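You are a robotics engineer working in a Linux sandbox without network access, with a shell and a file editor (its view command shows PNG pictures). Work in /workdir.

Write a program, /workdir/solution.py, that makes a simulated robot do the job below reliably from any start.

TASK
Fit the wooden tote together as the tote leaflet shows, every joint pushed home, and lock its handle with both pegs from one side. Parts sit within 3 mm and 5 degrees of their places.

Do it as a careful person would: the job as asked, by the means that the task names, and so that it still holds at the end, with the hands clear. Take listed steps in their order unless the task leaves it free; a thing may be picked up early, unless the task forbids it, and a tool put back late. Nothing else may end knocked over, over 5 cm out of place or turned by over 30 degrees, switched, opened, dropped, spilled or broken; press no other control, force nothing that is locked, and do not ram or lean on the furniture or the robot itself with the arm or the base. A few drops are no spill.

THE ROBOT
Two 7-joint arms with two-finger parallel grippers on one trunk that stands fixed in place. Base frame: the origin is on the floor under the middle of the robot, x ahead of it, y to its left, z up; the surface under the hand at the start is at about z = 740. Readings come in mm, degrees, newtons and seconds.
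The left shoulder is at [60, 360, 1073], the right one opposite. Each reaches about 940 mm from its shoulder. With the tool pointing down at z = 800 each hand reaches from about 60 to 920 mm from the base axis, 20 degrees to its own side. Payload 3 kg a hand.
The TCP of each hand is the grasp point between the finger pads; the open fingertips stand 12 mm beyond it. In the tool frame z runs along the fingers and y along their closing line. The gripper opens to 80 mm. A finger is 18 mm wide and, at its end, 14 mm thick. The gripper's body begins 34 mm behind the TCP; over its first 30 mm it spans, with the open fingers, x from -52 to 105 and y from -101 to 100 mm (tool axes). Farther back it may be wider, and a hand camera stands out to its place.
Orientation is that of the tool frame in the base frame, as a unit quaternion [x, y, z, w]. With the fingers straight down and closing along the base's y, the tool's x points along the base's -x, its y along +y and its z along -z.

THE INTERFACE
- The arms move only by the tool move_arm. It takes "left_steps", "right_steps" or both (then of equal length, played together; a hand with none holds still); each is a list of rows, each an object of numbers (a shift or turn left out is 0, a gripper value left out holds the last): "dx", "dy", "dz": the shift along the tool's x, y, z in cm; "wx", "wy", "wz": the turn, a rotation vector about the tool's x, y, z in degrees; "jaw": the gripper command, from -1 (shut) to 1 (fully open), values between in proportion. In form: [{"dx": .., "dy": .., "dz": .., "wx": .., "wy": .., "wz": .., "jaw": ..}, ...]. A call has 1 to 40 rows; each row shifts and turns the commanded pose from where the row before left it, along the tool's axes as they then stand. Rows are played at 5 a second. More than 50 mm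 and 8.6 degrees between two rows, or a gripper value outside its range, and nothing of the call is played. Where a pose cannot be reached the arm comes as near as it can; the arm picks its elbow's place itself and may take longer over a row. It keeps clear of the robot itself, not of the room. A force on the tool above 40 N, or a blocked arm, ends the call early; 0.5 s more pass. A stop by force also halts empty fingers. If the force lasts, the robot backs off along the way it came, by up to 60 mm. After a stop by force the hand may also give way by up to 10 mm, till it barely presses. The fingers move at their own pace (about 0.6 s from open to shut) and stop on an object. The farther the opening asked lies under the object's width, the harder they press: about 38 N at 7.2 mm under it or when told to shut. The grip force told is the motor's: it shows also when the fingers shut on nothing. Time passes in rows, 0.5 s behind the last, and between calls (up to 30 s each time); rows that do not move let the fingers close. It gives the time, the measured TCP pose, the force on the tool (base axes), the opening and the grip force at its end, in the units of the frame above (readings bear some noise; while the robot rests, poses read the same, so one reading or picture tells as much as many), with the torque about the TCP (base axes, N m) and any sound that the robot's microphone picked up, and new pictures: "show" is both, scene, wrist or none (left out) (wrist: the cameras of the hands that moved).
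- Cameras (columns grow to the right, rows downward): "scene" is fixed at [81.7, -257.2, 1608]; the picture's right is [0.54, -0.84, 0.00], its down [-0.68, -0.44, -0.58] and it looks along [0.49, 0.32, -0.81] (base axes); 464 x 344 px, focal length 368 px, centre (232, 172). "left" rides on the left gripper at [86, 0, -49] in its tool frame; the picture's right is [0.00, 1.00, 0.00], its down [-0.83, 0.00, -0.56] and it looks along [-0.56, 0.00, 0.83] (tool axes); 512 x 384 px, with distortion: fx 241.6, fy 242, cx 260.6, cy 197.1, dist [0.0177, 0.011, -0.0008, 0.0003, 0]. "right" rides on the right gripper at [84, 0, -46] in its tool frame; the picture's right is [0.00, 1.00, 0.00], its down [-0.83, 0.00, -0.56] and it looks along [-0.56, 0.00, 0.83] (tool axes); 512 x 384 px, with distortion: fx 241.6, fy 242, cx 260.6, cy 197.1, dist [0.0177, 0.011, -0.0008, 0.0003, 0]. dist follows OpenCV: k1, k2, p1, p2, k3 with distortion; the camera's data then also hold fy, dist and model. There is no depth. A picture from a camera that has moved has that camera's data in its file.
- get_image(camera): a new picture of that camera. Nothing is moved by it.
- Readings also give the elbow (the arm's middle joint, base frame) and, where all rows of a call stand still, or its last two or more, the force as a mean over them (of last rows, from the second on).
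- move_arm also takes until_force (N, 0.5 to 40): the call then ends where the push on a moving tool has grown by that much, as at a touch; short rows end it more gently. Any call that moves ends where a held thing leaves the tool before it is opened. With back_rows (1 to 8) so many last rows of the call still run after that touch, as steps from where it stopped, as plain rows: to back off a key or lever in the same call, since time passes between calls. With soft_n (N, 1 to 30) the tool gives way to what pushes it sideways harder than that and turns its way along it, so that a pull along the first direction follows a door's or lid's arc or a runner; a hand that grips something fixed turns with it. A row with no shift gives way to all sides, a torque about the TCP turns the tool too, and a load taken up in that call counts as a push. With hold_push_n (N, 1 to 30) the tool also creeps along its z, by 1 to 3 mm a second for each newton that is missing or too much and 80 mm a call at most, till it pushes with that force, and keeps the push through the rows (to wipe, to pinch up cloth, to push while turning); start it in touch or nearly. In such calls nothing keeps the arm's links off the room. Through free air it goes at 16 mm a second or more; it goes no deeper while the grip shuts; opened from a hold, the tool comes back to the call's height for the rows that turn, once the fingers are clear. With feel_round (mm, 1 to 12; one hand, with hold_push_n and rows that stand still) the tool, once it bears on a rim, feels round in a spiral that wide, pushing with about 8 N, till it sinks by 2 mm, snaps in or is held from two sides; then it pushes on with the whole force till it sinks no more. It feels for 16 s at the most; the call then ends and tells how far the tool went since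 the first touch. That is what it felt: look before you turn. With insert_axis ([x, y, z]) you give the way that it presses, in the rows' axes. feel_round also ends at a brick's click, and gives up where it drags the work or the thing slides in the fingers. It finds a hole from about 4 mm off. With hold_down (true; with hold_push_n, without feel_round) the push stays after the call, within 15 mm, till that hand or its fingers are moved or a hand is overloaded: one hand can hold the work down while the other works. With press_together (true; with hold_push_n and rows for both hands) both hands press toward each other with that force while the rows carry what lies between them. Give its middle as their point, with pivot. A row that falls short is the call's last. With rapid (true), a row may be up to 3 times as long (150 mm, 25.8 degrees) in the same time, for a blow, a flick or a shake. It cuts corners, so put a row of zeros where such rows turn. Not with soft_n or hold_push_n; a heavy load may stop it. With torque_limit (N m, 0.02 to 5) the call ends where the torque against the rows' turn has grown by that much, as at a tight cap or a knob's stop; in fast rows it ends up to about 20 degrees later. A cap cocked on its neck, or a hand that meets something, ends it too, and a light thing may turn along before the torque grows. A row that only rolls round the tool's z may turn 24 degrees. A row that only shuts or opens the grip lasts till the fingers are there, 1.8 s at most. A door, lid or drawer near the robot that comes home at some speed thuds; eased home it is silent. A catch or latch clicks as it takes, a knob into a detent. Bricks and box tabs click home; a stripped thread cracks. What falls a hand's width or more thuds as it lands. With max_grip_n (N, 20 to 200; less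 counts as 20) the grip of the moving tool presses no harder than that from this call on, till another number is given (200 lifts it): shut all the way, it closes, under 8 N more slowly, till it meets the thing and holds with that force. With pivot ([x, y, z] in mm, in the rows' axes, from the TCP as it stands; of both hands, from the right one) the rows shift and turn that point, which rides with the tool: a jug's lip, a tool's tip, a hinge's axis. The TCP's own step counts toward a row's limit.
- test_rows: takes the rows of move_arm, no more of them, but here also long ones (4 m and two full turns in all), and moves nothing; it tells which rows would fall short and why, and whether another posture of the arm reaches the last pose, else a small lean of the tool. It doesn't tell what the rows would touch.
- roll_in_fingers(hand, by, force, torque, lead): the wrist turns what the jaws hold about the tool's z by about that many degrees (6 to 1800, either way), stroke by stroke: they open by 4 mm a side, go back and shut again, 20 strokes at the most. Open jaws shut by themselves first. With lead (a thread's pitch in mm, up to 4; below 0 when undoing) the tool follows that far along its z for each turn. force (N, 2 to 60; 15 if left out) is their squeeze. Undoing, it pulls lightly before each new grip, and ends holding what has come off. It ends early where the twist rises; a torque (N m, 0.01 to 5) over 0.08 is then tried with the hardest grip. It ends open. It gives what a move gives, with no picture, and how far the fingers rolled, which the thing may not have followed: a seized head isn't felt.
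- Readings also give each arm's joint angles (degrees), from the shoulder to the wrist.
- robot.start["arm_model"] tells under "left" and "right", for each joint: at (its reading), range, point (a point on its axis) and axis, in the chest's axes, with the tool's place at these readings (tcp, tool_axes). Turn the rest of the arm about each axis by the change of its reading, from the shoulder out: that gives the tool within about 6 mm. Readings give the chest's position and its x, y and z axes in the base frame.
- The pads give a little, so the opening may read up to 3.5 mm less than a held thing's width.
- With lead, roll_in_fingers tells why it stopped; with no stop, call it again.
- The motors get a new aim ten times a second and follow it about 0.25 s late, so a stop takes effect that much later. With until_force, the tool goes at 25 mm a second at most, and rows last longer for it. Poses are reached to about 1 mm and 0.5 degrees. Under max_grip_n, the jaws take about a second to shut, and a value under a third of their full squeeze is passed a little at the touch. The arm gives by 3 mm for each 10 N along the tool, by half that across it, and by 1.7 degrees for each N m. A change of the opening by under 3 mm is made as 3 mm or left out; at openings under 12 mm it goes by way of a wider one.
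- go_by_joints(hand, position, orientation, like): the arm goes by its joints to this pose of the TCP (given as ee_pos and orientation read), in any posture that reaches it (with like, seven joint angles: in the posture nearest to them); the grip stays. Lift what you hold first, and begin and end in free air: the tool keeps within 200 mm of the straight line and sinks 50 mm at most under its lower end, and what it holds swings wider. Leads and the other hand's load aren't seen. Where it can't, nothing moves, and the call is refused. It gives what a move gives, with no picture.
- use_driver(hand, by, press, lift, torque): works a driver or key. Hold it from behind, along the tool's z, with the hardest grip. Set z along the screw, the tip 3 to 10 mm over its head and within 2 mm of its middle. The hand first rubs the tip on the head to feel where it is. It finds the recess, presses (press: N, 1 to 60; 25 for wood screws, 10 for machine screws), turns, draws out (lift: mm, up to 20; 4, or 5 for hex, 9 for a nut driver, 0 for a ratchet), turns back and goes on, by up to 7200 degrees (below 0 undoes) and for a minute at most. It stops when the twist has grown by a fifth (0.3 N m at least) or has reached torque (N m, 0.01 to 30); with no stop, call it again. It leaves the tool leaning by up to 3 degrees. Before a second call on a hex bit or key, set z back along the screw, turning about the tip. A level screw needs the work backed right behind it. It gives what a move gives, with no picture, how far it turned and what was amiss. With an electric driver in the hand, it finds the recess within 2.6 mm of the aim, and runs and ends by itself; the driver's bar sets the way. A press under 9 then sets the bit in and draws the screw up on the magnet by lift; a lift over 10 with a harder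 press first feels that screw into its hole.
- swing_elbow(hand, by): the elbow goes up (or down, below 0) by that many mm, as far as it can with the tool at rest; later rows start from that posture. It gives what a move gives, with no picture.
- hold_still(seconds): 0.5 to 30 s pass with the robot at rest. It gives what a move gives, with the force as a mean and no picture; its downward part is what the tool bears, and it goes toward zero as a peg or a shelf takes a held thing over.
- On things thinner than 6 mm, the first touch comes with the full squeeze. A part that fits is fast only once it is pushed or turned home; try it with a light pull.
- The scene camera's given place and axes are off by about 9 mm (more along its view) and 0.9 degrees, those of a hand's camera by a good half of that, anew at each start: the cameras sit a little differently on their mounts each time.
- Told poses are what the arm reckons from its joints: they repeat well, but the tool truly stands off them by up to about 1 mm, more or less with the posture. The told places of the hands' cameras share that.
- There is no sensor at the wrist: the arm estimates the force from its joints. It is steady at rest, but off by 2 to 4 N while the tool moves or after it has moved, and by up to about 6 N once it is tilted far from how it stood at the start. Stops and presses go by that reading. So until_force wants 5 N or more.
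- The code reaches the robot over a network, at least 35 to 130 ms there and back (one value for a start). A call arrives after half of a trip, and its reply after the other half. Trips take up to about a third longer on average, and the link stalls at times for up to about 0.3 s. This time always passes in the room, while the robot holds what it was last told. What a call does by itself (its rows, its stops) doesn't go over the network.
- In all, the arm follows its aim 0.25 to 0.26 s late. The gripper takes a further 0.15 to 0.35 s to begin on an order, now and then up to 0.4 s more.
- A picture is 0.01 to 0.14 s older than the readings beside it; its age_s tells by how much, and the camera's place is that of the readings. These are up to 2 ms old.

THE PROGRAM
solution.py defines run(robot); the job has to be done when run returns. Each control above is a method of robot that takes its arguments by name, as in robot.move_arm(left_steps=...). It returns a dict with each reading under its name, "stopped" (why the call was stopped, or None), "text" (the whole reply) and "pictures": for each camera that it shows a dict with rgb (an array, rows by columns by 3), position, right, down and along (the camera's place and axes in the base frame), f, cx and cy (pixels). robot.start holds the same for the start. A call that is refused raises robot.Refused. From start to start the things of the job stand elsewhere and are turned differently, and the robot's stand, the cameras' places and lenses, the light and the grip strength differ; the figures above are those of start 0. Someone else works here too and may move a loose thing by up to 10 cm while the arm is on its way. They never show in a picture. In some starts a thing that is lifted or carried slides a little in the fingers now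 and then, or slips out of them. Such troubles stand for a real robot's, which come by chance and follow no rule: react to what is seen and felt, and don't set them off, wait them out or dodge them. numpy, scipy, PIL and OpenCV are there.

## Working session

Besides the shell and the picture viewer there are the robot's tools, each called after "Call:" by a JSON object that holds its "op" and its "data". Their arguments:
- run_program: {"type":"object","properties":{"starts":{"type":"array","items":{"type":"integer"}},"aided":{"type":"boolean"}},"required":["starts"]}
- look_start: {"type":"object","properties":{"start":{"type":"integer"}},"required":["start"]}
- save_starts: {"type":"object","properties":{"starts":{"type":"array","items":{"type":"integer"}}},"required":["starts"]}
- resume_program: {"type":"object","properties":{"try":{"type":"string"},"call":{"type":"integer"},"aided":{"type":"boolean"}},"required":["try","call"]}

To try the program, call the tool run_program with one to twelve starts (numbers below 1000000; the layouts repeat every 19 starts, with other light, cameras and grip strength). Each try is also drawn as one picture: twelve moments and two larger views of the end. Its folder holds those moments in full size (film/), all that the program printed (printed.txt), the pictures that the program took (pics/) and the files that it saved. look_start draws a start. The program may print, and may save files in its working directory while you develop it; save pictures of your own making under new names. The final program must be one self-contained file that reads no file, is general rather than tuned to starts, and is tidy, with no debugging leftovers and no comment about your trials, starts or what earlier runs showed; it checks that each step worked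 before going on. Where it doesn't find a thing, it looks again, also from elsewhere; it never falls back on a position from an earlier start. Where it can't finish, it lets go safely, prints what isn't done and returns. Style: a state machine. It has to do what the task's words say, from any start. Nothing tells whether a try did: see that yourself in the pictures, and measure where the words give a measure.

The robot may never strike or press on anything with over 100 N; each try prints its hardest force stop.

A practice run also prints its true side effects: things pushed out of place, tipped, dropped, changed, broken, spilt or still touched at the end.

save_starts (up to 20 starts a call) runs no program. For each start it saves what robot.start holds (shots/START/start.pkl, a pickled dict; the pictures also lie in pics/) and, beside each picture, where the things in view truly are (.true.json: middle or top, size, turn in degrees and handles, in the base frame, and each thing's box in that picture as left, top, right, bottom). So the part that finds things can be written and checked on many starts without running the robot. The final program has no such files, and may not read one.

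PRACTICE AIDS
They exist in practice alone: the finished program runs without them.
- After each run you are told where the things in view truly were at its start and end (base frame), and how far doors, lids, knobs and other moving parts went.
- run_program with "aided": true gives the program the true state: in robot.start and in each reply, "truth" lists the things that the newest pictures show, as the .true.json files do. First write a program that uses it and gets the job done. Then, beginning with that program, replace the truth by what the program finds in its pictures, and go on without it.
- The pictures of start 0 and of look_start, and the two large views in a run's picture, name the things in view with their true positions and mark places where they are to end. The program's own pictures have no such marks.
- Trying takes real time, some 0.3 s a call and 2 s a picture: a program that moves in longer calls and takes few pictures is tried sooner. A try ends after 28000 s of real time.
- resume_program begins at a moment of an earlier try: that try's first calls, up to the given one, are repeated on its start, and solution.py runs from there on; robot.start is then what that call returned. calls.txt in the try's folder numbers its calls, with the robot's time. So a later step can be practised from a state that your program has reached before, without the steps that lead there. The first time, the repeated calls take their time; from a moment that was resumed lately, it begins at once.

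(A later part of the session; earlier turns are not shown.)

```bash
cd /workdir && grep -v "see \|down \|  gap\|lift\|in hand\|sight" runs/014_start0/log.txt | tr -s ' ' | cut -c1-130 | head -230
```

```text
survey [np.float64(0.93), np.float64(0.9), np.float64(0.94), np.float64(0.88), np.float64(0.84), np.float64(0.93)] [array([ 0.4 , 
wall 652.0 848.0
choose end left 0.0 ((0, 0, 113), -90, 0, 0, 0)
 askew [-0.86 0.53 0.13 -0.05 0.1 0.01]
 STOP left stopped in row 2 (left hand): the force on the tool changed by as much as was asked; the commanded pose now lies on the
 off (0, 0.7) [-0.19 0.59 18.94] -> [ 0.03 0.94 17.34] [-1. 1. 1.]
 off (0, -0.7) [-0.16 -0.07 19.42] -> [ 0.24 -0.1 11.82] [-1. 1. -1.]
 STOP left stopped in row 2 (left hand): the force on the tool changed by as much as was asked; the commanded pose now lies on the
 off (0, 1.2) [ 0.08 1.17 19.35] -> [ 0.01 0.98 17.05] [-0. 0. 1.]
 off (0, -1.2) [-0.35 -1.19 19.6 ] -> [-0. -1.16 16.9 ] [-2. 3. 10.]
 STOP left stopped in row 2 (left hand): the force on the tool changed by as much as was asked; the commanded pose now lies on the
 off (0, 1.8) [ 0.04 2.64 19.3 ] -> [ 0.16 2.55 17.3 ] [-0. -2. 1.]
 off (0.8, 0) [ 1.29 0.37 18.6 ] -> [ 0.56 0.25 11.7 ] [-1. -0. -0.]
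 off (-1.3, 0) [-1.02 0.05 19.44] -> [-0.77 0.17 11.54] [-2. 0. -1.]
 STOP left stopped in row 2 (left hand): the force on the tool changed by as much as was asked; the commanded pose now lies on the
 off (2, 0) [ 2.61 -0.16 19.24] -> [ 2.86 -0.36 17.24] [-1. -0. 0.]
 try (0, 0) [ 0.38 0.06 18.6 ]
 d 13 [-0.2 -0.1 13. ] [-1. -1. 0.]
 d 10 [ 0.2 0. 10. ] [-1. -0. 0.]
 d 4 [0.4 0.1 4. ] [-1. -1. 1.]
 d 1 [0.6 0.2 1.3] [-2. -2. 2.]
 d -2 [0.4 0.1 0.2] [-2. -1. 6.]
 d -6 [0.5 0.1 0.2] [-6. 1. 17.]
 d -12 [ 0.5 0.6 -0. ] [-8. 2. 31.]
 seated 22 0.91 [ 0.1 0.41 -0.12 0.02 0.12 -0.09] [0.15 0.17 0.26 0.13 0.08 0.13]
choose end left 0.3 ((0, 0, 113), 90, -15, 0, 0)
 askew [ 0.62 0.14 -0.23 0.29 -0.24 -0.4 ]
 askew [-0.38 0.44 0.19 0.02 -0.07 0.22]
 try (0, 0) [ 0.48 0.33 19.59]
 d 13 [ 0.4 0.4 13.5] [0. 0. 1.]
 d 10 [ 0.4 0.4 10.7] [-1. 0. 1.]
 d 4 [-0.1 0.2 4.1] [-1. -1. 1.]
 d 1 [0.1 0.1 1.2] [-1. -1. 1.]
 d -2 [-0.5 -0.1 0.6] [-2. -0. 4.]
 d -6 [-0.5 -0.1 0.6] [-5. 0. 14.]
 d -12 [-0.9 -2.2 0.5] [-6. 1. 24.]
 seated 30 0.89 [-0.16 -0.33 0.16 -0.26 0.16 0.02] [0.13 0.14 0.19 0.12 0.07 0.11]
choose side right 1.5 ((0, 0, 42), 0, 0, 0, 0)
 askew [-0.85 -0.05 0.04 -0.02 -0.15 -0.35]
 askew [ 0.87 -0.22 0.51 0.02 -0.16 -0.16]
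 off (0, 0.9) [ 0.58 0.68 58.29] -> [ 0.17 0.53 22.99] [-1. -0. -0.]
 off (0, -1.5) [-0.36 -1.77 57.81] -> [-0.01 -1.02 26.73] [-6. -2. 9.]
 off (0, 2.2) [ 0.76 1.58 58.49] -> [ 0.7 1.86 26.69] [-2. -3. 7.]
 STOP right stopped in row 9 (right hand): the force on the tool changed by as much as was asked; the commanded pose now lies on t
 off (0.9, 0) [ 0.64 0.63 58.25] -> [-0.13 0.5 26.25] [-0. -1. -1.]
 off (-1.5, 0) [-1.91 0.67 58.23] -> [-1.79 0.28 22.83] [-1. -2. 0.]
 off (2.2, 0) [ 1.86 0.6 58.11] -> [ 3.28 0.57 27.92] [-3. -3. 10.]
 try (0, 0) [-0.24 -0.19 57.74]
 d 52 [-0.3 -0.2 51.9] [ 0. -1. 0.]
 d 46 [-0.2 -0. 46.1] [ 0. -1. -0.]
 d 40 [-0.2 0.1 39.7] [ 0. -1. -0.]
 d 34 [-0. 0.2 34. ] [-1. -1. -0.]
 d 24 [-0.2 0.2 26.8] [-4. -3. 6.]
 try (0, 0.7) [ 0.55 0.6 58.24]
 d 52 [ 0.5 0.3 52. ] [-1. -1. 0.]
 d 46 [ 0.3 0.1 46.1] [-1. -0. 0.]
 d 40 [ 0.3 0.3 40.6] [-1. -1. 0.]
 d 34 [ 0.4 0.1 34.1] [-2. -1. 0.]
 d 24 [ 0.1 0.4 27. ] [-3. -3. 5.]
 d 16 [ 0.1 0.9 16.2] [-1. -0. 0.]
 d 10 [-0.1 1.2 10.6] [-1. -1. 1.]
 d 4 [0.1 0.9 4.4] [-1. 0. 0.]
 d 1 [0.2 1. 1.2] [0. 0. 1.]
 d -2 [0.6 0.8 0.4] [0. 0. 3.]
 d -6 [0.6 1. 0.3] [-1. -1. 12.]
 d -12 [0.8 1.2 0.2] [-5. -5. 22.]
 seated 45 0.98 [ 0.12 0.59 -0.47 0.05 -0.15 -0. ] [0.69 0.12 0.74 0.15 0.3 0.05]
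choose side right 1.0 ((0, 0, 42), 0, 0, 0, 0)
 askew [-0.43 1.14 0.6 0.09 -0.27 -0.23]
 askew [ 0.2 -0.68 0.68 -0.28 0.35 0.06]
 try (0, 0) [-0.51 -0.27 57.25]
 d 52 [-0.5 -0.2 51.8] [-0. 0. 1.]
 d 46 [-0.6 0.1 45.5] [0. 0. 0.]
 d 40 [-0.4 -0.1 39.6] [ 0. 0. -0.]
 d 34 [-0.9 -0.3 33.9] [ 1. 0. -0.]
 d 24 [-0.6 -0.2 27.3] [-3. -3. 6.]
 try (0, 0.7) [-0.27 0.49 57.34]
 d 52 [-0.3 0.3 52.2] [ 0. 0. -1.]
 d 46 [-0.3 0.2 46. ] [ 0. -1. -0.]
 d 40 [-0.5 0.2 39.7] [ 0. -0. -1.]
 d 34 [-0.5 0.1 33.8] [ 1. -0. -1.]
 d 24 [-0.1 0.1 27.4] [-3. -4. 6.]
 try (0, -0.7) [ 0.12 -0.78 57.45]
 d 52 [-0.5 0. 51.6] [ 0. 1. -0.]
 d 46 [-0.6 0. 45.7] [ 1. -1. 0.]
 d 40 [-0.2 0. 39.4] [ 1. 1. -0.]
 d 34 [-0.6 -0.5 33.6] [ 1. 0. -0.]
 d 24 [-1.1 -0.2 23.6] [ 0. 0. -1.]
 d 16 [-1. -0.5 15.3] [ 1. 0. -0.]
 d 10 [-1.1 -0.3 10.1] [-0. 1. -1.]
 d 4 [-0.9 -0.4 3.8] [-0. 1. -1.]
 d 1 [-0.8 -0.3 0.9] [ 0. 1. -1.]
 d -2 [-0.7 -0.2 0.9] [-3. -2. 6.]
 d -6 [-0.6 0. 0.8] [-6. -4. 13.]
 d -12 [-0.4 0.1 0.9] [-9. -8. 26.]
 seated 56 1.0 [ 0.43 0.18 -1.82 0.23 -0.69 0.18] [0.71 0.22 0.73 0.25 0.3 0.05]
choose divider left 6.0 ((26, 0, 49), 0, 45, 0, 0)
 askew [-0.64 0.38 -0.52 0.09 -0.6 -0.08]
 askew [ 0.41 -0.79 0.05 -0.19 -0.01 0.12]
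 off (0, 0.9) [-0.08 1.58 58.06] -> [ 0.41 1.82 26.05] [-2. 5. 9.]
 off (0, -1.5) [ 0.21 -1.92 57.46] -> [ 0.03 -0.83 22.45] [ 0. 1. -2.]
 off (0.9, 0) [ 0.66 0.68 58.73] -> [ 0.48 0.31 23.34] [-2. 2. -2.]
 off (-1.5, 0) [-1.26 -0.2 58.26] -> [-1.5 -0.41 23.28] [-0. -1. -2.]
 try (0, 0) [-0.79 -0. 58.62]
 d 52 [-1.1 -0.1 51.8] [ 0. 2. -0.]
 d 46 [-1. -0.1 46.3] [-1. 1. 0.]
 d 40 [-1. -0.2 40. ] [0. 1. 0.]
 d 34 [-1.4 -0.3 33.8] [1. 2. 0.]
 d 24 [-1.1 -0.2 23.6] [ 0. 1. -1.]
 d 16 [-0.8 -0.3 15.7] [ 0. 0. -1.]
 d 10 [-0.7 -0.2 9.5] [-1. 0. -1.]
 seated 68 0.97 [ 0.06 1.5 0.1 1.73 -0.05 0.11] [0.75 0.16 0.63 0.19 1.52 0.09]
choose divider left 3.3 ((26, 0, 49), 0, 45, 0, 0)
 askew [-0.41 1.03 -0.13 0.02 0.08 -0.08]
 try (0, 0) [ 0.44 -0.91 57.69]
 d 52 [ 0.3 -0.5 52.1] [-0. 0. 1.]
 d 46 [ 0.4 -0.3 46.1] [0. 0. 1.]
 d 40 [ 0.5 -0.4 40.8] [1. 0. 1.]
 d 34 [ 0.2 -0.3 34.3] [ 0. -0. 0.]
 d 24 [ 0.4 -0.4 24. ] [ 0. -0. -0.]
 d 16 [ 0.3 -0.4 16.3] [ 1. -1. 0.]
 d 10 [ 0.6 -0.5 10.4] [ 1. -1. 1.]
 seated 75 1.0 [ 0.45 -0.47 -0.28 -0.01 -0.1 0.03] [0.79 1.22 0.66 1.26 1.59 0.12]
choose lid left 0.0 ((0, 0, 22), 225, 0, 0, 0)
 askew [-0.7 0.64 -0.48 -0.36 -0.09 -0.21]
 askew [-0.08 -0.51 0.06 0.05 -0.1 -0.03]
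 off (1, 0) [1.2 0.83 7.97] -> [ 1.87 -0.13 5.68] [-2. 0. 11.]
 STOP left stopped in row 2 (left hand): the force on the tool changed by as much as was asked; the commanded pose now lies on the
 off (-2, 0) [-1.87 -0.14 8.57] -> [-2.02 -0.7 6.87] [ 2. -2. 3.]
 off (0, 1) [-0.12 1.11 7.82] -> [0.22 0.45 1.63] [ 2. -3. 4.]
 off (0, -2) [ 0.22 -2.05 7.78] -> [ 1.19 -2.58 4.38] [1. 2. 9.]
 try (0, 0) [-0.61 -0.01 8.11]
 d 2 [-1. -0.3 3. ] [-0. 0. 4.]
 d 1 [-0.9 -0.2 2. ] [-0. 1. 5.]
 d -2 [-1.1 -0.4 0.9] [-1. 0. 7.]
 d -6 [-0.8 -0.6 0.7] [-3. 1. 16.]
 d -12 [-0.3 -0.7 0.7] [-8. 4. 30.]
 seated 87 0.87 [-0.86 0.05 0.05 -0.21 1.04 0.84] [0.12 0.1 0.26 0.25 0.32 0.15]
choose handle right 1.9 ((0, 0, 7), 0, 0, 18, 0)
 askew [ 0.94 0.4 0.32 0.2 -0.09 -0.48]
 askew [-0.14 -0.3 -0.37 0.37 -0.13 0.02]
 off (0, 0.9) [-0.71 1.49 32.62] -> [ 1.49 0.83 27.85] [1. 1. 6.]
 off (0, -1.5) [ 0.14 -1.35 32.25] -> [ 0.19 -0.81 29.74] [1. 0. 9.]
 off (1, 0) [ 1. 0.67 31.83] -> [ 0.98 0.76 25.23] [ 2. -0. 1.]
 off (-2, 0) [-1.7 0.17 32.04] -> [-1.66 0.35 27.74] [1. 0. 7.]
 try (0, 0) [ 0.17 -0.01 31.78]
 d 26 [ 0.7 0.3 30. ] [ 1. -0. 7.]
 try (0, 0.7) [-0.05 1.75 32.17]
 d 26 [ 1.5 1. 28.5] [1. 0. 6.]
 d 24 [ 1.1 1. 26.6] [1. 0. 6.]
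 d 16 [ 0.9 1.2 18.2] [ 1. -0. 6.]
 d 10 [ 1.4 1.4 16.9] [-0. -2. 12.]
 try (0, -0.7) [ 0.66 -0.12 32.18]
 d 26 [ 0.7 0.2 26.5] [ 1. -0. 0.]
 d 24 [ 0.7 -0.4 24.1] [2. 0. 1.]
 d 16 [ 0.7 -0.3 17.7] [1. 2. 4.]
 d 10 [ 1.4 -0.1 16.9] [-0. -1. 13.]
 try (0.7, 0) [ 1.69 0.45 32.48]
 d 26 [ 1.2 0.4 26.3] [ 2. -0. 1.]
 d 24 [ 1.1 0.3 24.8] [ 1. -0. 0.]
 d 16 [ 1.4 0.2 17.3] [1. 0. 3.]
 d 10 [ 2. 0.5 17.1] [-0. -2. 14.]
 try (-0.7, 0) [ 0.19 0.21 32.58]
 d 26 [ 0.1 0.2 26.5] [0. 0. 0.]
 d 24 [ 0.2 0.3 23.9] [1. 0. 0.]
 d 16 [ 0.4 0.4 17.3] [ 0. -1. 3.]
 d 10 [ 1. 0.7 17. ] [-1. -2. 12.]
Traceback (most recent call last):
 File "solution.py", line 988, in run
 else: raise Trouble('stuck')
 ^^^^^^^^^^^^^^^^^^^^^^
<run_path>.Trouble: stuck
```

```bash
cd /workdir && ls && wc -l src/* dev/* && cat src/00_head.py src/10_shapes.py
```

```text
dev
pics
runs
shots
solution.py
src
start0
tmp
   72 src/00_head.py
  134 src/10_shapes.py
  186 src/20_fit.py
   87 src/25_spot.py
  151 src/30_arm.py
  134 src/40_plan.py
  177 src/50_job.py
  104 dev/base.py
   12 dev/e1.py
   34 dev/e2.py
   38 dev/e3.py
   15 dev/e4.py
   14 dev/e5.py
   34 dev/e6.py
    7 dev/e7.py
    4 dev/ed.py
   85 dev/lib.py
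   21 dev/log.py
   15 dev/mont.py
   14 dev/t1.py
   16 dev/t2.py
   14 dev/t3.py
   25 dev/t4.py
   18 dev/t5.py
   12 dev/t6.py
   57 dev/v0.py
 1480 total
"""Fit the wooden tote together: ends, sides, dividers, lid, handle and two locking pegs.

Lengths are in mm.  Poses are 4 x 4 matrices.  Parts are found by fitting their drawings to the
edges in the hand cameras' pictures; grasps are planned against those drawings.
"""
import functools
import itertools

import cv2
import numpy as np
from scipy import fft, ndimage
from scipy.spatial.transform import Rotation

HANDS = ("left", "right")
TABLE = 740.0
X, Y, Z = np.eye(3)


# ---------------------------------------------------------------- poses

def shift(x=0.0, y=0.0, z=0.0):
    pose = np.eye(4)
    pose[:3, 3] = x, y, z
    return pose


def spin(vector):
    """Rotation matrix of a rotation vector in radians."""
    return cv2.Rodrigues(np.asarray(vector, float))[0]


def turn(axis, degrees):
    pose = np.eye(4)
    pose[:3, :3] = spin(axis * np.radians(degrees))
    return pose


def twist(step):
    """Pose of a small step: three shifts and a rotation vector in radians."""
    pose = shift(*step[:3])
    pose[:3, :3] = spin(step[3:])
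    return pose


def untwist(pose):
    return np.r_[pose[:3, 3], Rotation.from_matrix(pose[:3, :3]).as_rotvec()]


inv = np.linalg.inv


def apply(pose, points):
    return points @ pose[:3, :3].T + pose[:3, 3]


def unit(vectors):
    return vectors / np.maximum(np.linalg.norm(vectors, axis=-1, keepdims=True), 1e-9)


def apart(a, b):
    """Distance in mm and angle in degrees between two poses."""
    step = untwist(inv(a) @ b)
    return np.linalg.norm(step[:3]), np.degrees(np.linalg.norm(step[3:]))


def heading(pose):
    return np.degrees(np.arctan2(pose[1, 0], pose[0, 0]))


DOWN = turn(Y, 180)     # fingers down, closing along y, the camera looking along +x


# ---------------------------------------------------------------- drawings of the things

def block(x0, x1, y0, y1, z0, z1):
    return np.array([[x0, y0, z0], [x1, y1, z1]], float)


def both(x0, x1, y0, y1, z0, z1):
    """A block and its mirror image in x."""
    return [block(x0, x1, y0, y1, z0, z1), block(-x1, -x0, y0, y1, z0, z1)]


def block_edges(blocks, pitch):
    """Points along the edges of a union of blocks, with their directions."""
    cuts = [np.unique(blocks[:, :, k]) for k in range(3)]
    cells = np.stack(np.meshgrid(*[(c[1:] + c[:-1]) / 2 for c in cuts], indexing="ij"), -1)
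    inside = (cells[..., None, :] > blocks[:, 0]) & (cells[..., None, :] < blocks[:, 1])
    solid = np.pad(inside.all(-1).any(-1), 1).astype(int)
    points, ways = [], []
    for k in range(3):
        a, b = (k + 1) % 3, (k + 2) % 3
        grid = solid.transpose(a, b, k)
        corner = (grid[1:, 1:] + grid[:-1, 1:] + grid[1:, :-1] + grid[:-1, :-1]) % 2
        for i, j in zip(*np.nonzero(corner.any(-1))):
            ends = cuts[k][np.nonzero(np.diff(corner[i, j]))[0]]
            for start, stop in ends.reshape(-1, 2):
                count = max(2, round((stop - start) / pitch))
                run = np.zeros((count, 3))
                run[:, a], run[:, b] = cuts[a][i], cuts[b][j]
                run[:, k] = start + (stop - start) * (np.arange(count) + 1) / (count + 1)
                points.append(run)
                ways.append(np.tile(np.eye(3)[k], (count, 1)))
    return points, ways


def ring(centre, axis, radius, count=20):
    """Points round a circle about one of the axes, with their directions."""
    a, b = np.eye(3)[(axis + 1) % 3], np.eye(3)[(axis + 2) % 3]
    angle = np.arange(count)[:, None] * 2 * np.pi / count
    return centre + radius * (np.cos(angle) * a + np.sin(angle) * b), np.cos(angle) * b - np.sin(angle) * a


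class Shape:
    """A solid made of blocks and round rods (axis, from, to, radius), with the mouths of its holes."""

    def __init__(self, paint, blocks=(), rods=(), holes=(), pitch=4.0):
        self.paint, self.rods = paint, rods
        points, ways = block_edges(np.array(blocks), pitch) if len(blocks) else ([], [])
        rims = [(np.eye(3)[axis] * at, axis, radius) for axis, *ends, radius in rods for at in ends]
        for rim in [*holes, *rims]:
            circle, directions = ring(*rim)
            points.append(circle)
            ways.append(directions)
        self.points, self.ways = np.vstack(points), np.vstack(ways)
        self.blocks = np.array(blocks).reshape(-1, 2, 3)
        hulls = []
        for axis, start, stop, radius in rods:
            hulls.append(np.array([[-radius] * 3, [radius] * 3], float))
            hulls[-1][:, axis] = start, stop
        self.hull = np.array([*blocks, *hulls])
        self.bounds = np.array([self.hull[:, 0].min(0), self.hull[:, 1].max(0)])
        self.radius = np.linalg.norm(np.abs(self.bounds).max(0))

    def edges(self, eye):
        """Edge points and directions, with the outlines of the rods as seen from eye."""
        points, ways = [self.points], [self.ways]
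        for axis, start, stop, radius in self.rods:
            along = np.eye(3)[axis]
            out = eye - along * eye[axis]
            near = min(radius / max(np.linalg.norm(out), 1e-6), 1.0)
            line = along * np.arange(start + 2, stop - 1, 2.0)[:, None]
            for side in (-1, 1):
                points.append(line + radius * (near * unit(out) + side * np.sqrt(1 - near ** 2) * np.cross(along, unit(out))))
                ways.append(np.tile(along, (len(line), 1)))
        return np.vstack(points), np.vstack(ways)

    def hides(self, eye, points, slack=0.35):
        """Which of the points lie behind or inside this solid, seen from eye."""
        rays = points - eye
        rays[np.abs(rays) < 1e-6] = 1e-6
        hidden = crosses(self.bounds[None] + np.array([[slack], [-slack]]), eye, rays)
        which = np.nonzero(hidden)[0]
        rays = rays[which]
        hit = np.zeros(len(rays), bool)
        if len(self.blocks):
            hit |= crosses(self.blocks + np.array([[slack], [-slack]]), eye, rays)
        for axis, start, stop, radius in self.rods:
            rest = [k for k in range(3) if k != axis]
            span = np.sort((np.array([start + slack, stop - slack]) - eye[axis]) / rays[:, [axis]], 1).clip(0, 1)
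            nearest = (-(rays[:, rest] @ eye[rest]) / (rays[:, rest] ** 2).sum(1)).clip(span[:, 0], span[:, 1])
            close = np.linalg.norm(eye[rest] + nearest[:, None] * rays[:, rest], axis=1) < radius - slack
            hit |= close & (span[:, 1] > span[:, 0])
        hidden[which] = hit
        return hidden

    def distance(self, points):
        """Distance of each point from the solid; below zero inside it."""
        out = np.maximum(self.hull[:, 0] - points[:, None], points[:, None] - self.hull[:, 1])
        return (np.linalg.norm(out.clip(0), axis=2) + out.max(2).clip(None, 0)).min(1)


def crosses(blocks, eye, rays):
    """Which of the stretches from eye to eye + ray pass through one of the blocks."""
    a, b = (blocks[:, 0] - eye) / rays[:, None], (blocks[:, 1] - eye) / rays[:, None]
    return (np.minimum(a, b).max(2).clip(0) < np.maximum(a, b).min(2).clip(None, 1)).any(1)


def rack(length, width, slots):
    """A board stand: two slotted rails along y, joined at their ends."""
    cuts = [-length, *[at + side * gap for at, gap in slots for side in (-1, 1)], length]
    teeth = [b for y0, y1 in zip(cuts[::2], cuts[1::2]) for b in both(width - 12, width, y0, y1, 0, 36)]
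    ties = [block(-width, width, -length, 12 - length, 0, 20), block(-width, width, length - 12, length, 0, 20)]
    return Shape("blue", teeth + ties + both(width - 12, width, -length, length, 0, 20))


SHAPES = {
    "floor": Shape("pine", [block(-90.6, 90.6, -70, 70, -18, 0), *both(109.4, 130, -70, 70, -18, 0),
                    block(-130, 130, 25.4, 70, -18, 0), block(-130, 130, -70, -25.4, -18, 0)]),
    "end": Shape("pine", [block(-25, 25, -9, 9, -17, 28), block(-70, 70, -9, 9, 0, 28), block(-43.6, 43.6, -9, 9, 0, 56),
                  block(-30, 30, -9, 9, 0, 105), *both(56.4, 70, -9, 9, 0, 56), *both(9.4, 30, -9, 9, 0, 135)],
                 holes=[(np.array([x, 0, 120]), 0, 4.6) for x in (-30, -9.4, 9.4, 30)]),
    "side": Shape("red", [block(-90.6, 90.6, -6, 6, 0, 28), block(-31.6, 31.6, -6, 6, 0, 56), *both(44.4, 90.6, -6, 6, 0, 56),
                   *both(44.4, 130, -6, 6, 28, 56), *both(109.4, 130, -6, 6, 0, 56)]),
    "divider": Shape("brown", [block(-70, 70, -6, 6, 28, 56), block(-43.6, 43.6, -6, 6, 0, 56), *both(56.4, 70, -6, 6, 0, 56)]),
    "lid": Shape("pine", [block(-44, 44, -56, 56, 0, 7), block(-31, 31, -43, 43, -6, 7)], rods=[(2, 7, 15, 7), (2, 15, 27, 10)]),
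    "handle": Shape("orange", [block(-90, 90, -12.2, 12.2, -15, 15), block(-130, 130, -9, 9, -15, 15)],
                    holes=[(np.array([x, y, 0]), 1, 4.6) for x in (-100, 100) for y in (-9, 9)]),
    "peg": Shape("brown", rods=[(0, -16, 0, 9), (0, 0, 63, 4)]),
    "long stand": rack(101, 40, [(-77, 6.5), (-27, 6.5), (25, 9.5), (77, 9.5)]),
    "short stand": rack(50, 72, [(-26, 6.5), (26, 6.5)]),
    "peg rest": Shape("blue", [block(-25, 25, -40, 40, 0, 16), block(-25, 25, -20.5, 20.5, 0, 21),
                       block(-25, 25, 29.5, 40, 0, 21), block(-25, 25, -40, -29.5, 0, 21)]),
}
```

```bash
cd /workdir && cat src/20_fit.py src/25_spot.py
```

```text
# ---------------------------------------------------------------- pictures and fitting

def finger_blocks(gap):
    """The two fingers in the tool frame."""
    parts = [(-9, 9, 0, 14, -8, 12), (-10, 10, 6, 22, -20, -4), (-11, 11, 0, 27, -36, -20)]
    return [block(x0, x1, *sorted((side * (gap / 2 + y0), side * (gap / 2 + y1))), z0, z1)
            for side in (-1, 1) for x0, x1, y0, y1, z0, z1 in parts]


PAINTS = {      # log red/green, log blue/green and log green, each less that of the table
    "table": [(0, 0, 0), (0.05, -0.1, -0.6)],
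    "blue": [(-0.18, 0.32, -0.4), (-0.08, 0.18, -1.0)],
    "red": [(0.75, -0.07, -0.8)],
    "orange": [(0.37, -0.27, -0.1), (0.42, -0.3, -0.5)],
    "pine": [(0.19, -0.12, 0.2), (0.22, -0.2, -0.15)],
    "brown": [(0.33, -0.08, -0.7), (0.3, -0.12, -1.2)],
    "white": [(0.07, 0.1, 0.3)],
}


class View:
    """A picture of a hand camera, with the tool's pose and opening at that moment."""

    def __init__(self, arm, picture, tool, gap):
        self.arm, self.tool, self.rgb = arm, tool, picture["rgb"]
        self.focal = np.array([picture["f"], picture.get("fy", picture["f"])])
        self.centre = np.array([picture["cx"], picture["cy"]]) - 0.5
        self.lens = np.array(picture.get("dist", np.zeros(5)), float)
        self.size = np.array(self.rgb.shape[1::-1])
        self.fingers = np.array(finger_blocks(gap)) + np.array([[-1.5], [1.5]])

    def tones(self):
        return cv2.GaussianBlur(16 * np.sqrt(self.rgb.astype(np.float32) + 4), (0, 0), 0.6)

    def paints(self):
        """For each pixel, the number of the nearest of PAINTS."""
        tint = np.log(cv2.blur(self.rgb, (2, 2)).astype(np.float32) + 4)
        tint = np.dstack([tint[..., 0] - tint[..., 1], tint[..., 2] - tint[..., 1], tint[..., 1]])
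        table = tint[(np.abs(tint[..., 0] + 0.14) < 0.16) & (tint[..., 1] < -0.02) & (tint[..., 2] > 4.2)]
        tint -= np.median(table, 0) if len(table) > 5000 else (-0.06, -0.12, 5.0)
        weights = np.float32([1, 1, 0.04])
        return np.argmin([np.min([(tint - np.float32(shade)) ** 2 @ weights for shade in shades], 0) for shades in PAINTS.values()], 0).astype(np.int8)

    @property
    def camera(self):
        return self.tool @ self.arm.mount

    def pixels(self, local):
        """Pixels of points in the camera's frame."""
        depth = np.maximum(local[:, 2], 1e-3)
        x, y = (local[:, 0] / depth).clip(-2, 2), (local[:, 1] / depth).clip(-2, 2)
        k1, k2, p1, p2, k3 = self.lens
        r2 = x * x + y * y
        gain = 1 + r2 * (k1 + r2 * (k2 + r2 * k3))
        bent = np.stack([x * gain + 2 * p1 * x * y + p2 * (r2 + 2 * x * x), y * gain + p1 * (r2 + 2 * y * y) + 2 * p2 * x * y], 1)
        return bent * self.focal + self.centre

    def project(self, points):
        """Pixels of points in the base frame, and which of them the picture holds clear of the fingers."""
        local = apply(inv(self.camera), points)
        pixels = self.pixels(local)
        shown = (local[:, 2] > 15) & (pixels > 3).all(1) & (pixels < self.size - 4).all(1)
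        low = np.nonzero(shown & (pixels[:, 1] > 0.65 * self.size[1]))[0]
        eye = self.arm.mount[:3, 3]
        shown[low] = ~crosses(self.fingers, eye, apply(inv(self.tool), points[low]) - eye + 1e-6)
        return pixels, shown


class Thing:
    """Something in the room.  Its pose is given in the base frame, or in the tool frame while an arm holds it."""

    def __init__(self, kind, pose, holder=None):
        self.kind, self.shape, self.pose, self.holder = kind, SHAPES[kind], pose, holder

    def place(self, view):
        if self.holder is None:
            return self.pose
        return (view.tool if view.arm is self.holder else self.holder.pose) @ self.pose


def visible_edges(view, thing, others):
    """Edge points of a thing that the view shows, and their directions, in the thing's frame."""
    pose, eye = thing.place(view), view.camera[:3, 3]
    points, ways = thing.shape.edges(apply(inv(pose), eye))
    world = apply(pose, points)
    shown = view.project(world)[1] & (world[:, 2] > TABLE - 4)
    for other in others:
        back, which = inv(other.place(view)), np.nonzero(shown)[0]
        slack = 0.35 if other is thing else -3 if other.holder and not thing.holder else 0.9
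        shown[which] = ~other.shape.hides(apply(back, eye), apply(back, world[which]), slack)
    return points[shown], ways[shown]


def find_edges(tones, pixels, normals, reach):
    """Offset along each normal to the likeliest edge within reach pixels, and that edge's contrast."""
    steps = np.arange(-reach - 1, reach + 1.01, 0.5)
    across = normals[:, ::-1] * (-1, 1)
    profile = 0
    for aside in (-1.5, 0, 1.5):
        at = (pixels[:, None] + steps[:, None] * normals[:, None] + aside * across[:, None]).astype(np.float32)
        profile = profile + cv2.remap(tones, at[..., 0], at[..., 1], cv2.INTER_LINEAR, borderMode=cv2.BORDER_REPLICATE) / 3
    slope = np.linalg.norm(profile[:, 2:] - profile[:, :-2], axis=2)
    peaks = (slope[:, 1:-1] >= slope[:, 2:]) & (slope[:, 1:-1] > slope[:, :-2])
    merit = np.sqrt(slope[:, 1:-1]) * peaks * np.exp(-(steps[2:-2] / reach) ** 2)
    best, rows = merit.argmax(1) + 1, np.arange(len(pixels))
    before, peak, after = slope[rows, best - 1], slope[rows, best], slope[rows, best + 1]
    fine = (0.5 * (before - after) / np.minimum(before - 2 * peak + after, -1e-6)).clip(-1, 1)
    return steps[best + 1] + 0.5 * fine, peak * (merit.max(1) > 0)


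class Body:
    """Things that move as one in a fit.  play is how far they may stray in their frame (mm, then degrees)."""

    def __init__(self, things, play, frame=None):
        self.things = things
        self.frame = things[0].pose if frame is None else frame
        self.first = self.frame
        self.seats = [inv(self.frame) @ thing.pose for thing in things]
        self.play = np.r_[play[:3], np.radians(play[3:])]
        self.match = self.count = 0
        self.doubt = self.play

    def move(self, step):
        self.frame = self.frame @ twist(step)
        for thing, seat in zip(self.things, self.seats):
            thing.pose = self.frame @ seat


COARSE = (12, 9, 7, 5, 4, 3, 2.5, 2, 2)
FINE = (5, 4, 3, 2.5, 2, 2)
MOUNT_PLAY = np.r_[8, 8, 8, np.radians([1, 1, 1])]


def fit(views, bodies, others=(), reaches=FINE, arms=()):
    """Move the bodies, and the cameras of the given arms on their mounts, till drawn and seen edges agree.

    Each body gets match (the share of its edge points that found their edge), count and doubt.
    """
    solids = list({id(t): t for t in [*others, *[t for body in bodies for t in body.things]]}.values())
    tones = [view.tones() for view in views]
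    size = 6 * (len(bodies) + len(arms))
    shown = {}
    for round_, reach in enumerate(reaches):
        normal, pull = np.zeros((size, size)), np.zeros(size)
        for b, body in enumerate(bodies):
            found = total = 0
            for (v, view), (t, thing) in itertools.product(enumerate(views), enumerate(body.things)):
                if round_ % 3 == 0:
                    shown[b, v, t] = visible_edges(view, thing, solids)
                points, ways = shown[b, v, t]
                if not len(points):
                    continue
                seen = inv(view.camera) @ thing.place(view)
                local = apply(seen, points)
                pixels = view.pixels(local)
                along = view.pixels(apply(seen, points + ways)) - pixels
                normals = unit(along)[:, ::-1] * (-1, 1)
                offset, contrast = find_edges(tones[v], pixels, normals, reach)
                long = np.linalg.norm(along, axis=1) * local[:, 2] > 0.25 * view.focal[0]
                weight = long * ((contrast - 2.5) / 6).clip(0, 1) / (1 + (offset / (0.22 * reach)) ** 2)
                found += (long * ((contrast - 2) / 2).clip(0, 1) * (np.abs(offset) < 1)).sum()
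                total += long.sum()
                slope = normals * view.focal / local[:, 2:]
                slope = np.c_[slope, -(slope * local[:, :2]).sum(1) / local[:, 2]]
                own = slope @ (seen @ inv(body.seats[t]))[:3, :3]
                jacobian = np.zeros((len(points), size))
                jacobian[:, 6 * b:6 * b + 6] = np.c_[own, np.cross(apply(body.seats[t], points), own)]
                if view.arm in arms:
                    k = 6 * (len(bodies) + arms.index(view.arm))
                    jacobian[:, k:k + 6] = -np.c_[slope, np.cross(local, slope)]
                normal += jacobian.T @ (jacobian * weight[:, None])
                pull += jacobian.T @ (weight * offset)
            body.match, body.count = found / max(total, 1), total
        strays = [(untwist(inv(body.first) @ body.frame), body.play) for body in bodies]
        strays += [(untwist(inv(arm.told_mount) @ arm.mount), MOUNT_PLAY) for arm in arms]
        stray, play = np.hstack([s for s, _ in strays]), np.hstack([p for _, p in strays]) + 1e-6
        spread = np.linalg.inv(normal + np.diag(play ** -2))
        step = (spread @ (pull - stray / play ** 2)).reshape(-1, 6)
        for body, move, doubt in zip(bodies, step, np.sqrt(np.diag(spread)).reshape(-1, 6)):
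            body.move(move)
            body.doubt = doubt
        for arm, move in zip(arms, step[len(bodies):]):
            arm.mount = arm.mount @ twist(move)


# ---------------------------------------------------------------- searching the pictures

CELL = 4.0
WORKTOP = (280, 1000, -460, 860)        # the searched area: x from, to, y from, to


class Plan:
    """What some views show on level grids over an area of the table."""

    def __init__(self, views, area=WORKTOP):
        self.views, self.levels = views, {}
        self.xs, self.ys = np.arange(area[0], area[1], CELL), np.arange(area[2], area[3], CELL)

    def shares(self, paint, height):
        """For each cell at that height: the weight of the views that show the paint there, and of all that show the cell."""
        if height not in self.levels:
            cells = np.stack(np.meshgrid(self.xs, self.ys, height, indexing="ij"), -1).reshape(-1, 3)
            shares = np.zeros((len(PAINTS), len(cells)), np.float32)
            for view in self.views:
                pixels, shown = view.project(cells)
                columns, rows = np.rint(pixels[shown]).astype(int).T
                shares[view.paints[rows, columns], shown] += unit(view.camera[:3, 3] - cells[shown])[:, 2] ** 4
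            self.levels[height] = shares.reshape(-1, len(self.xs), len(self.ys))
        return self.levels[height][list(PAINTS).index(paint)], self.levels[height].sum(0)

    def spot(self, things, count=3):
        """Likely places of things that stand together: (score, shift and turn on the table), best first.

        The things are given as they would rest about the origin.  A place scores where the views show
        the paint of each top face on that face, and at least one view shows another paint beside it.
        """
        boxes = [(np.sort(apply(thing.pose, box), 0), thing.shape.paint if k < len(thing.shape.blocks) else "brown")
                 for thing in things for k, box in enumerate(thing.shape.hull)]
        half = int(max(np.linalg.norm(np.abs(box[:, :2]).max(0)) for box, _ in boxes) / CELL) + 5
        steps = CELL * np.arange(-half, half + 1)
        cells = np.stack(np.meshgrid(steps, steps, indexing="ij"), -1)
        terms, covered, weight = [], np.zeros(cells.shape[:2], bool), 0
        for top, paint in sorted({(round(box[1, 2]), paint) for box, paint in boxes}, reverse=True):
            away = np.min([np.maximum(box[0, :2] - cells, cells - box[1, :2]).max(2) for box, own in boxes
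                           if own == paint and round(box[1, 2]) >= top], 0)
            inside, outside = (away <= 0) & ~covered, (away > 4) & (away < 16) & ~covered
            covered |= inside
            if inside.sum() > 15:
                painted, seen = self.shares(paint, top - 2)
                worth = np.float32(inside.sum() ** 0.25)
                terms.append((painted / (seen + 0.03), inside * worth / np.float32(inside.sum())))
                terms.append((-((painted + 0.02) / (seen + 0.04)) ** 3, outside * worth / np.float32(outside.sum())))
                weight += worth
        size = [cv2.getOptimalDFTSize(len(axis) + half) for axis in (self.xs, self.ys)]
        spectra = [fft.rfft2(evidence, size) for evidence, _ in terms]
        best, best_turn = np.full((len(self.xs), len(self.ys)), -1.0), 0
        for degrees in range(0, 360, 6):
            warp = cv2.getRotationMatrix2D((half, half), degrees + 180, 1)
            total = sum(spectrum * fft.rfft2(cv2.warpAffine(pattern, warp, pattern.shape), size) for spectrum, (_, pattern) in zip(spectra, terms))
            score = fft.irfft2(total, size)[half:half + len(self.xs), half:half + len(self.ys)] / weight
            best_turn, best = np.where(score > best, degrees, best_turn), np.maximum(score, best)
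        places = []
        for _ in range(count):
            i, j = np.unravel_index(best.argmax(), best.shape)
            places.append((best[i, j], shift(self.xs[i], self.ys[j]) @ turn(Z, best_turn[i, j])))
            best[max(i - 5, 0):i + 6, max(j - 5, 0):j + 6] = -1
        return places

    def wall(self):
        """How far to the left the table top is seen to reach."""
        table = self.shares("table", TABLE)[0] > 0
        return self.ys[np.nonzero(table.sum(0) > 20)[0].max(initial=0)]

    def leaflet(self):
        """How far ahead the foot of the leaflets stands."""
        painted, seen = self.shares("white", TABLE)
        white = ndimage.binary_opening(painted > 0.7 * seen, np.ones((3, 8))) & (self.xs[:, None] > 650)
        return self.xs[np.nonzero(white.sum(1) > 25)[0].min(initial=len(self.xs) - 1)] - CELL


def kit():
    """The things as they are laid out, in groups that stand together about the origin."""
    board = TABLE + 20
    return {
        "floor": [Thing("floor", shift(z=TABLE + 18))],
        "long stand": [Thing("long stand", shift(z=TABLE)), *[Thing("divider", shift(0, y, board)) for y in (-77, -27)],
                       *[Thing("end", shift(0, y, board)) for y in (25, 77)]],
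        "short stand": [Thing("short stand", shift(z=TABLE)), *[Thing("side", shift(0, y, board)) for y in (-26, 26)]],
        "peg rest": [Thing("peg rest", shift(z=TABLE)), *[Thing("peg", shift(-27, y, board)) for y in (-24.5, 24.5)]],
        "lid": [Thing("lid", shift(z=TABLE + 6))],
        "handle": [Thing("handle", shift(z=TABLE + 15))],
    }
```

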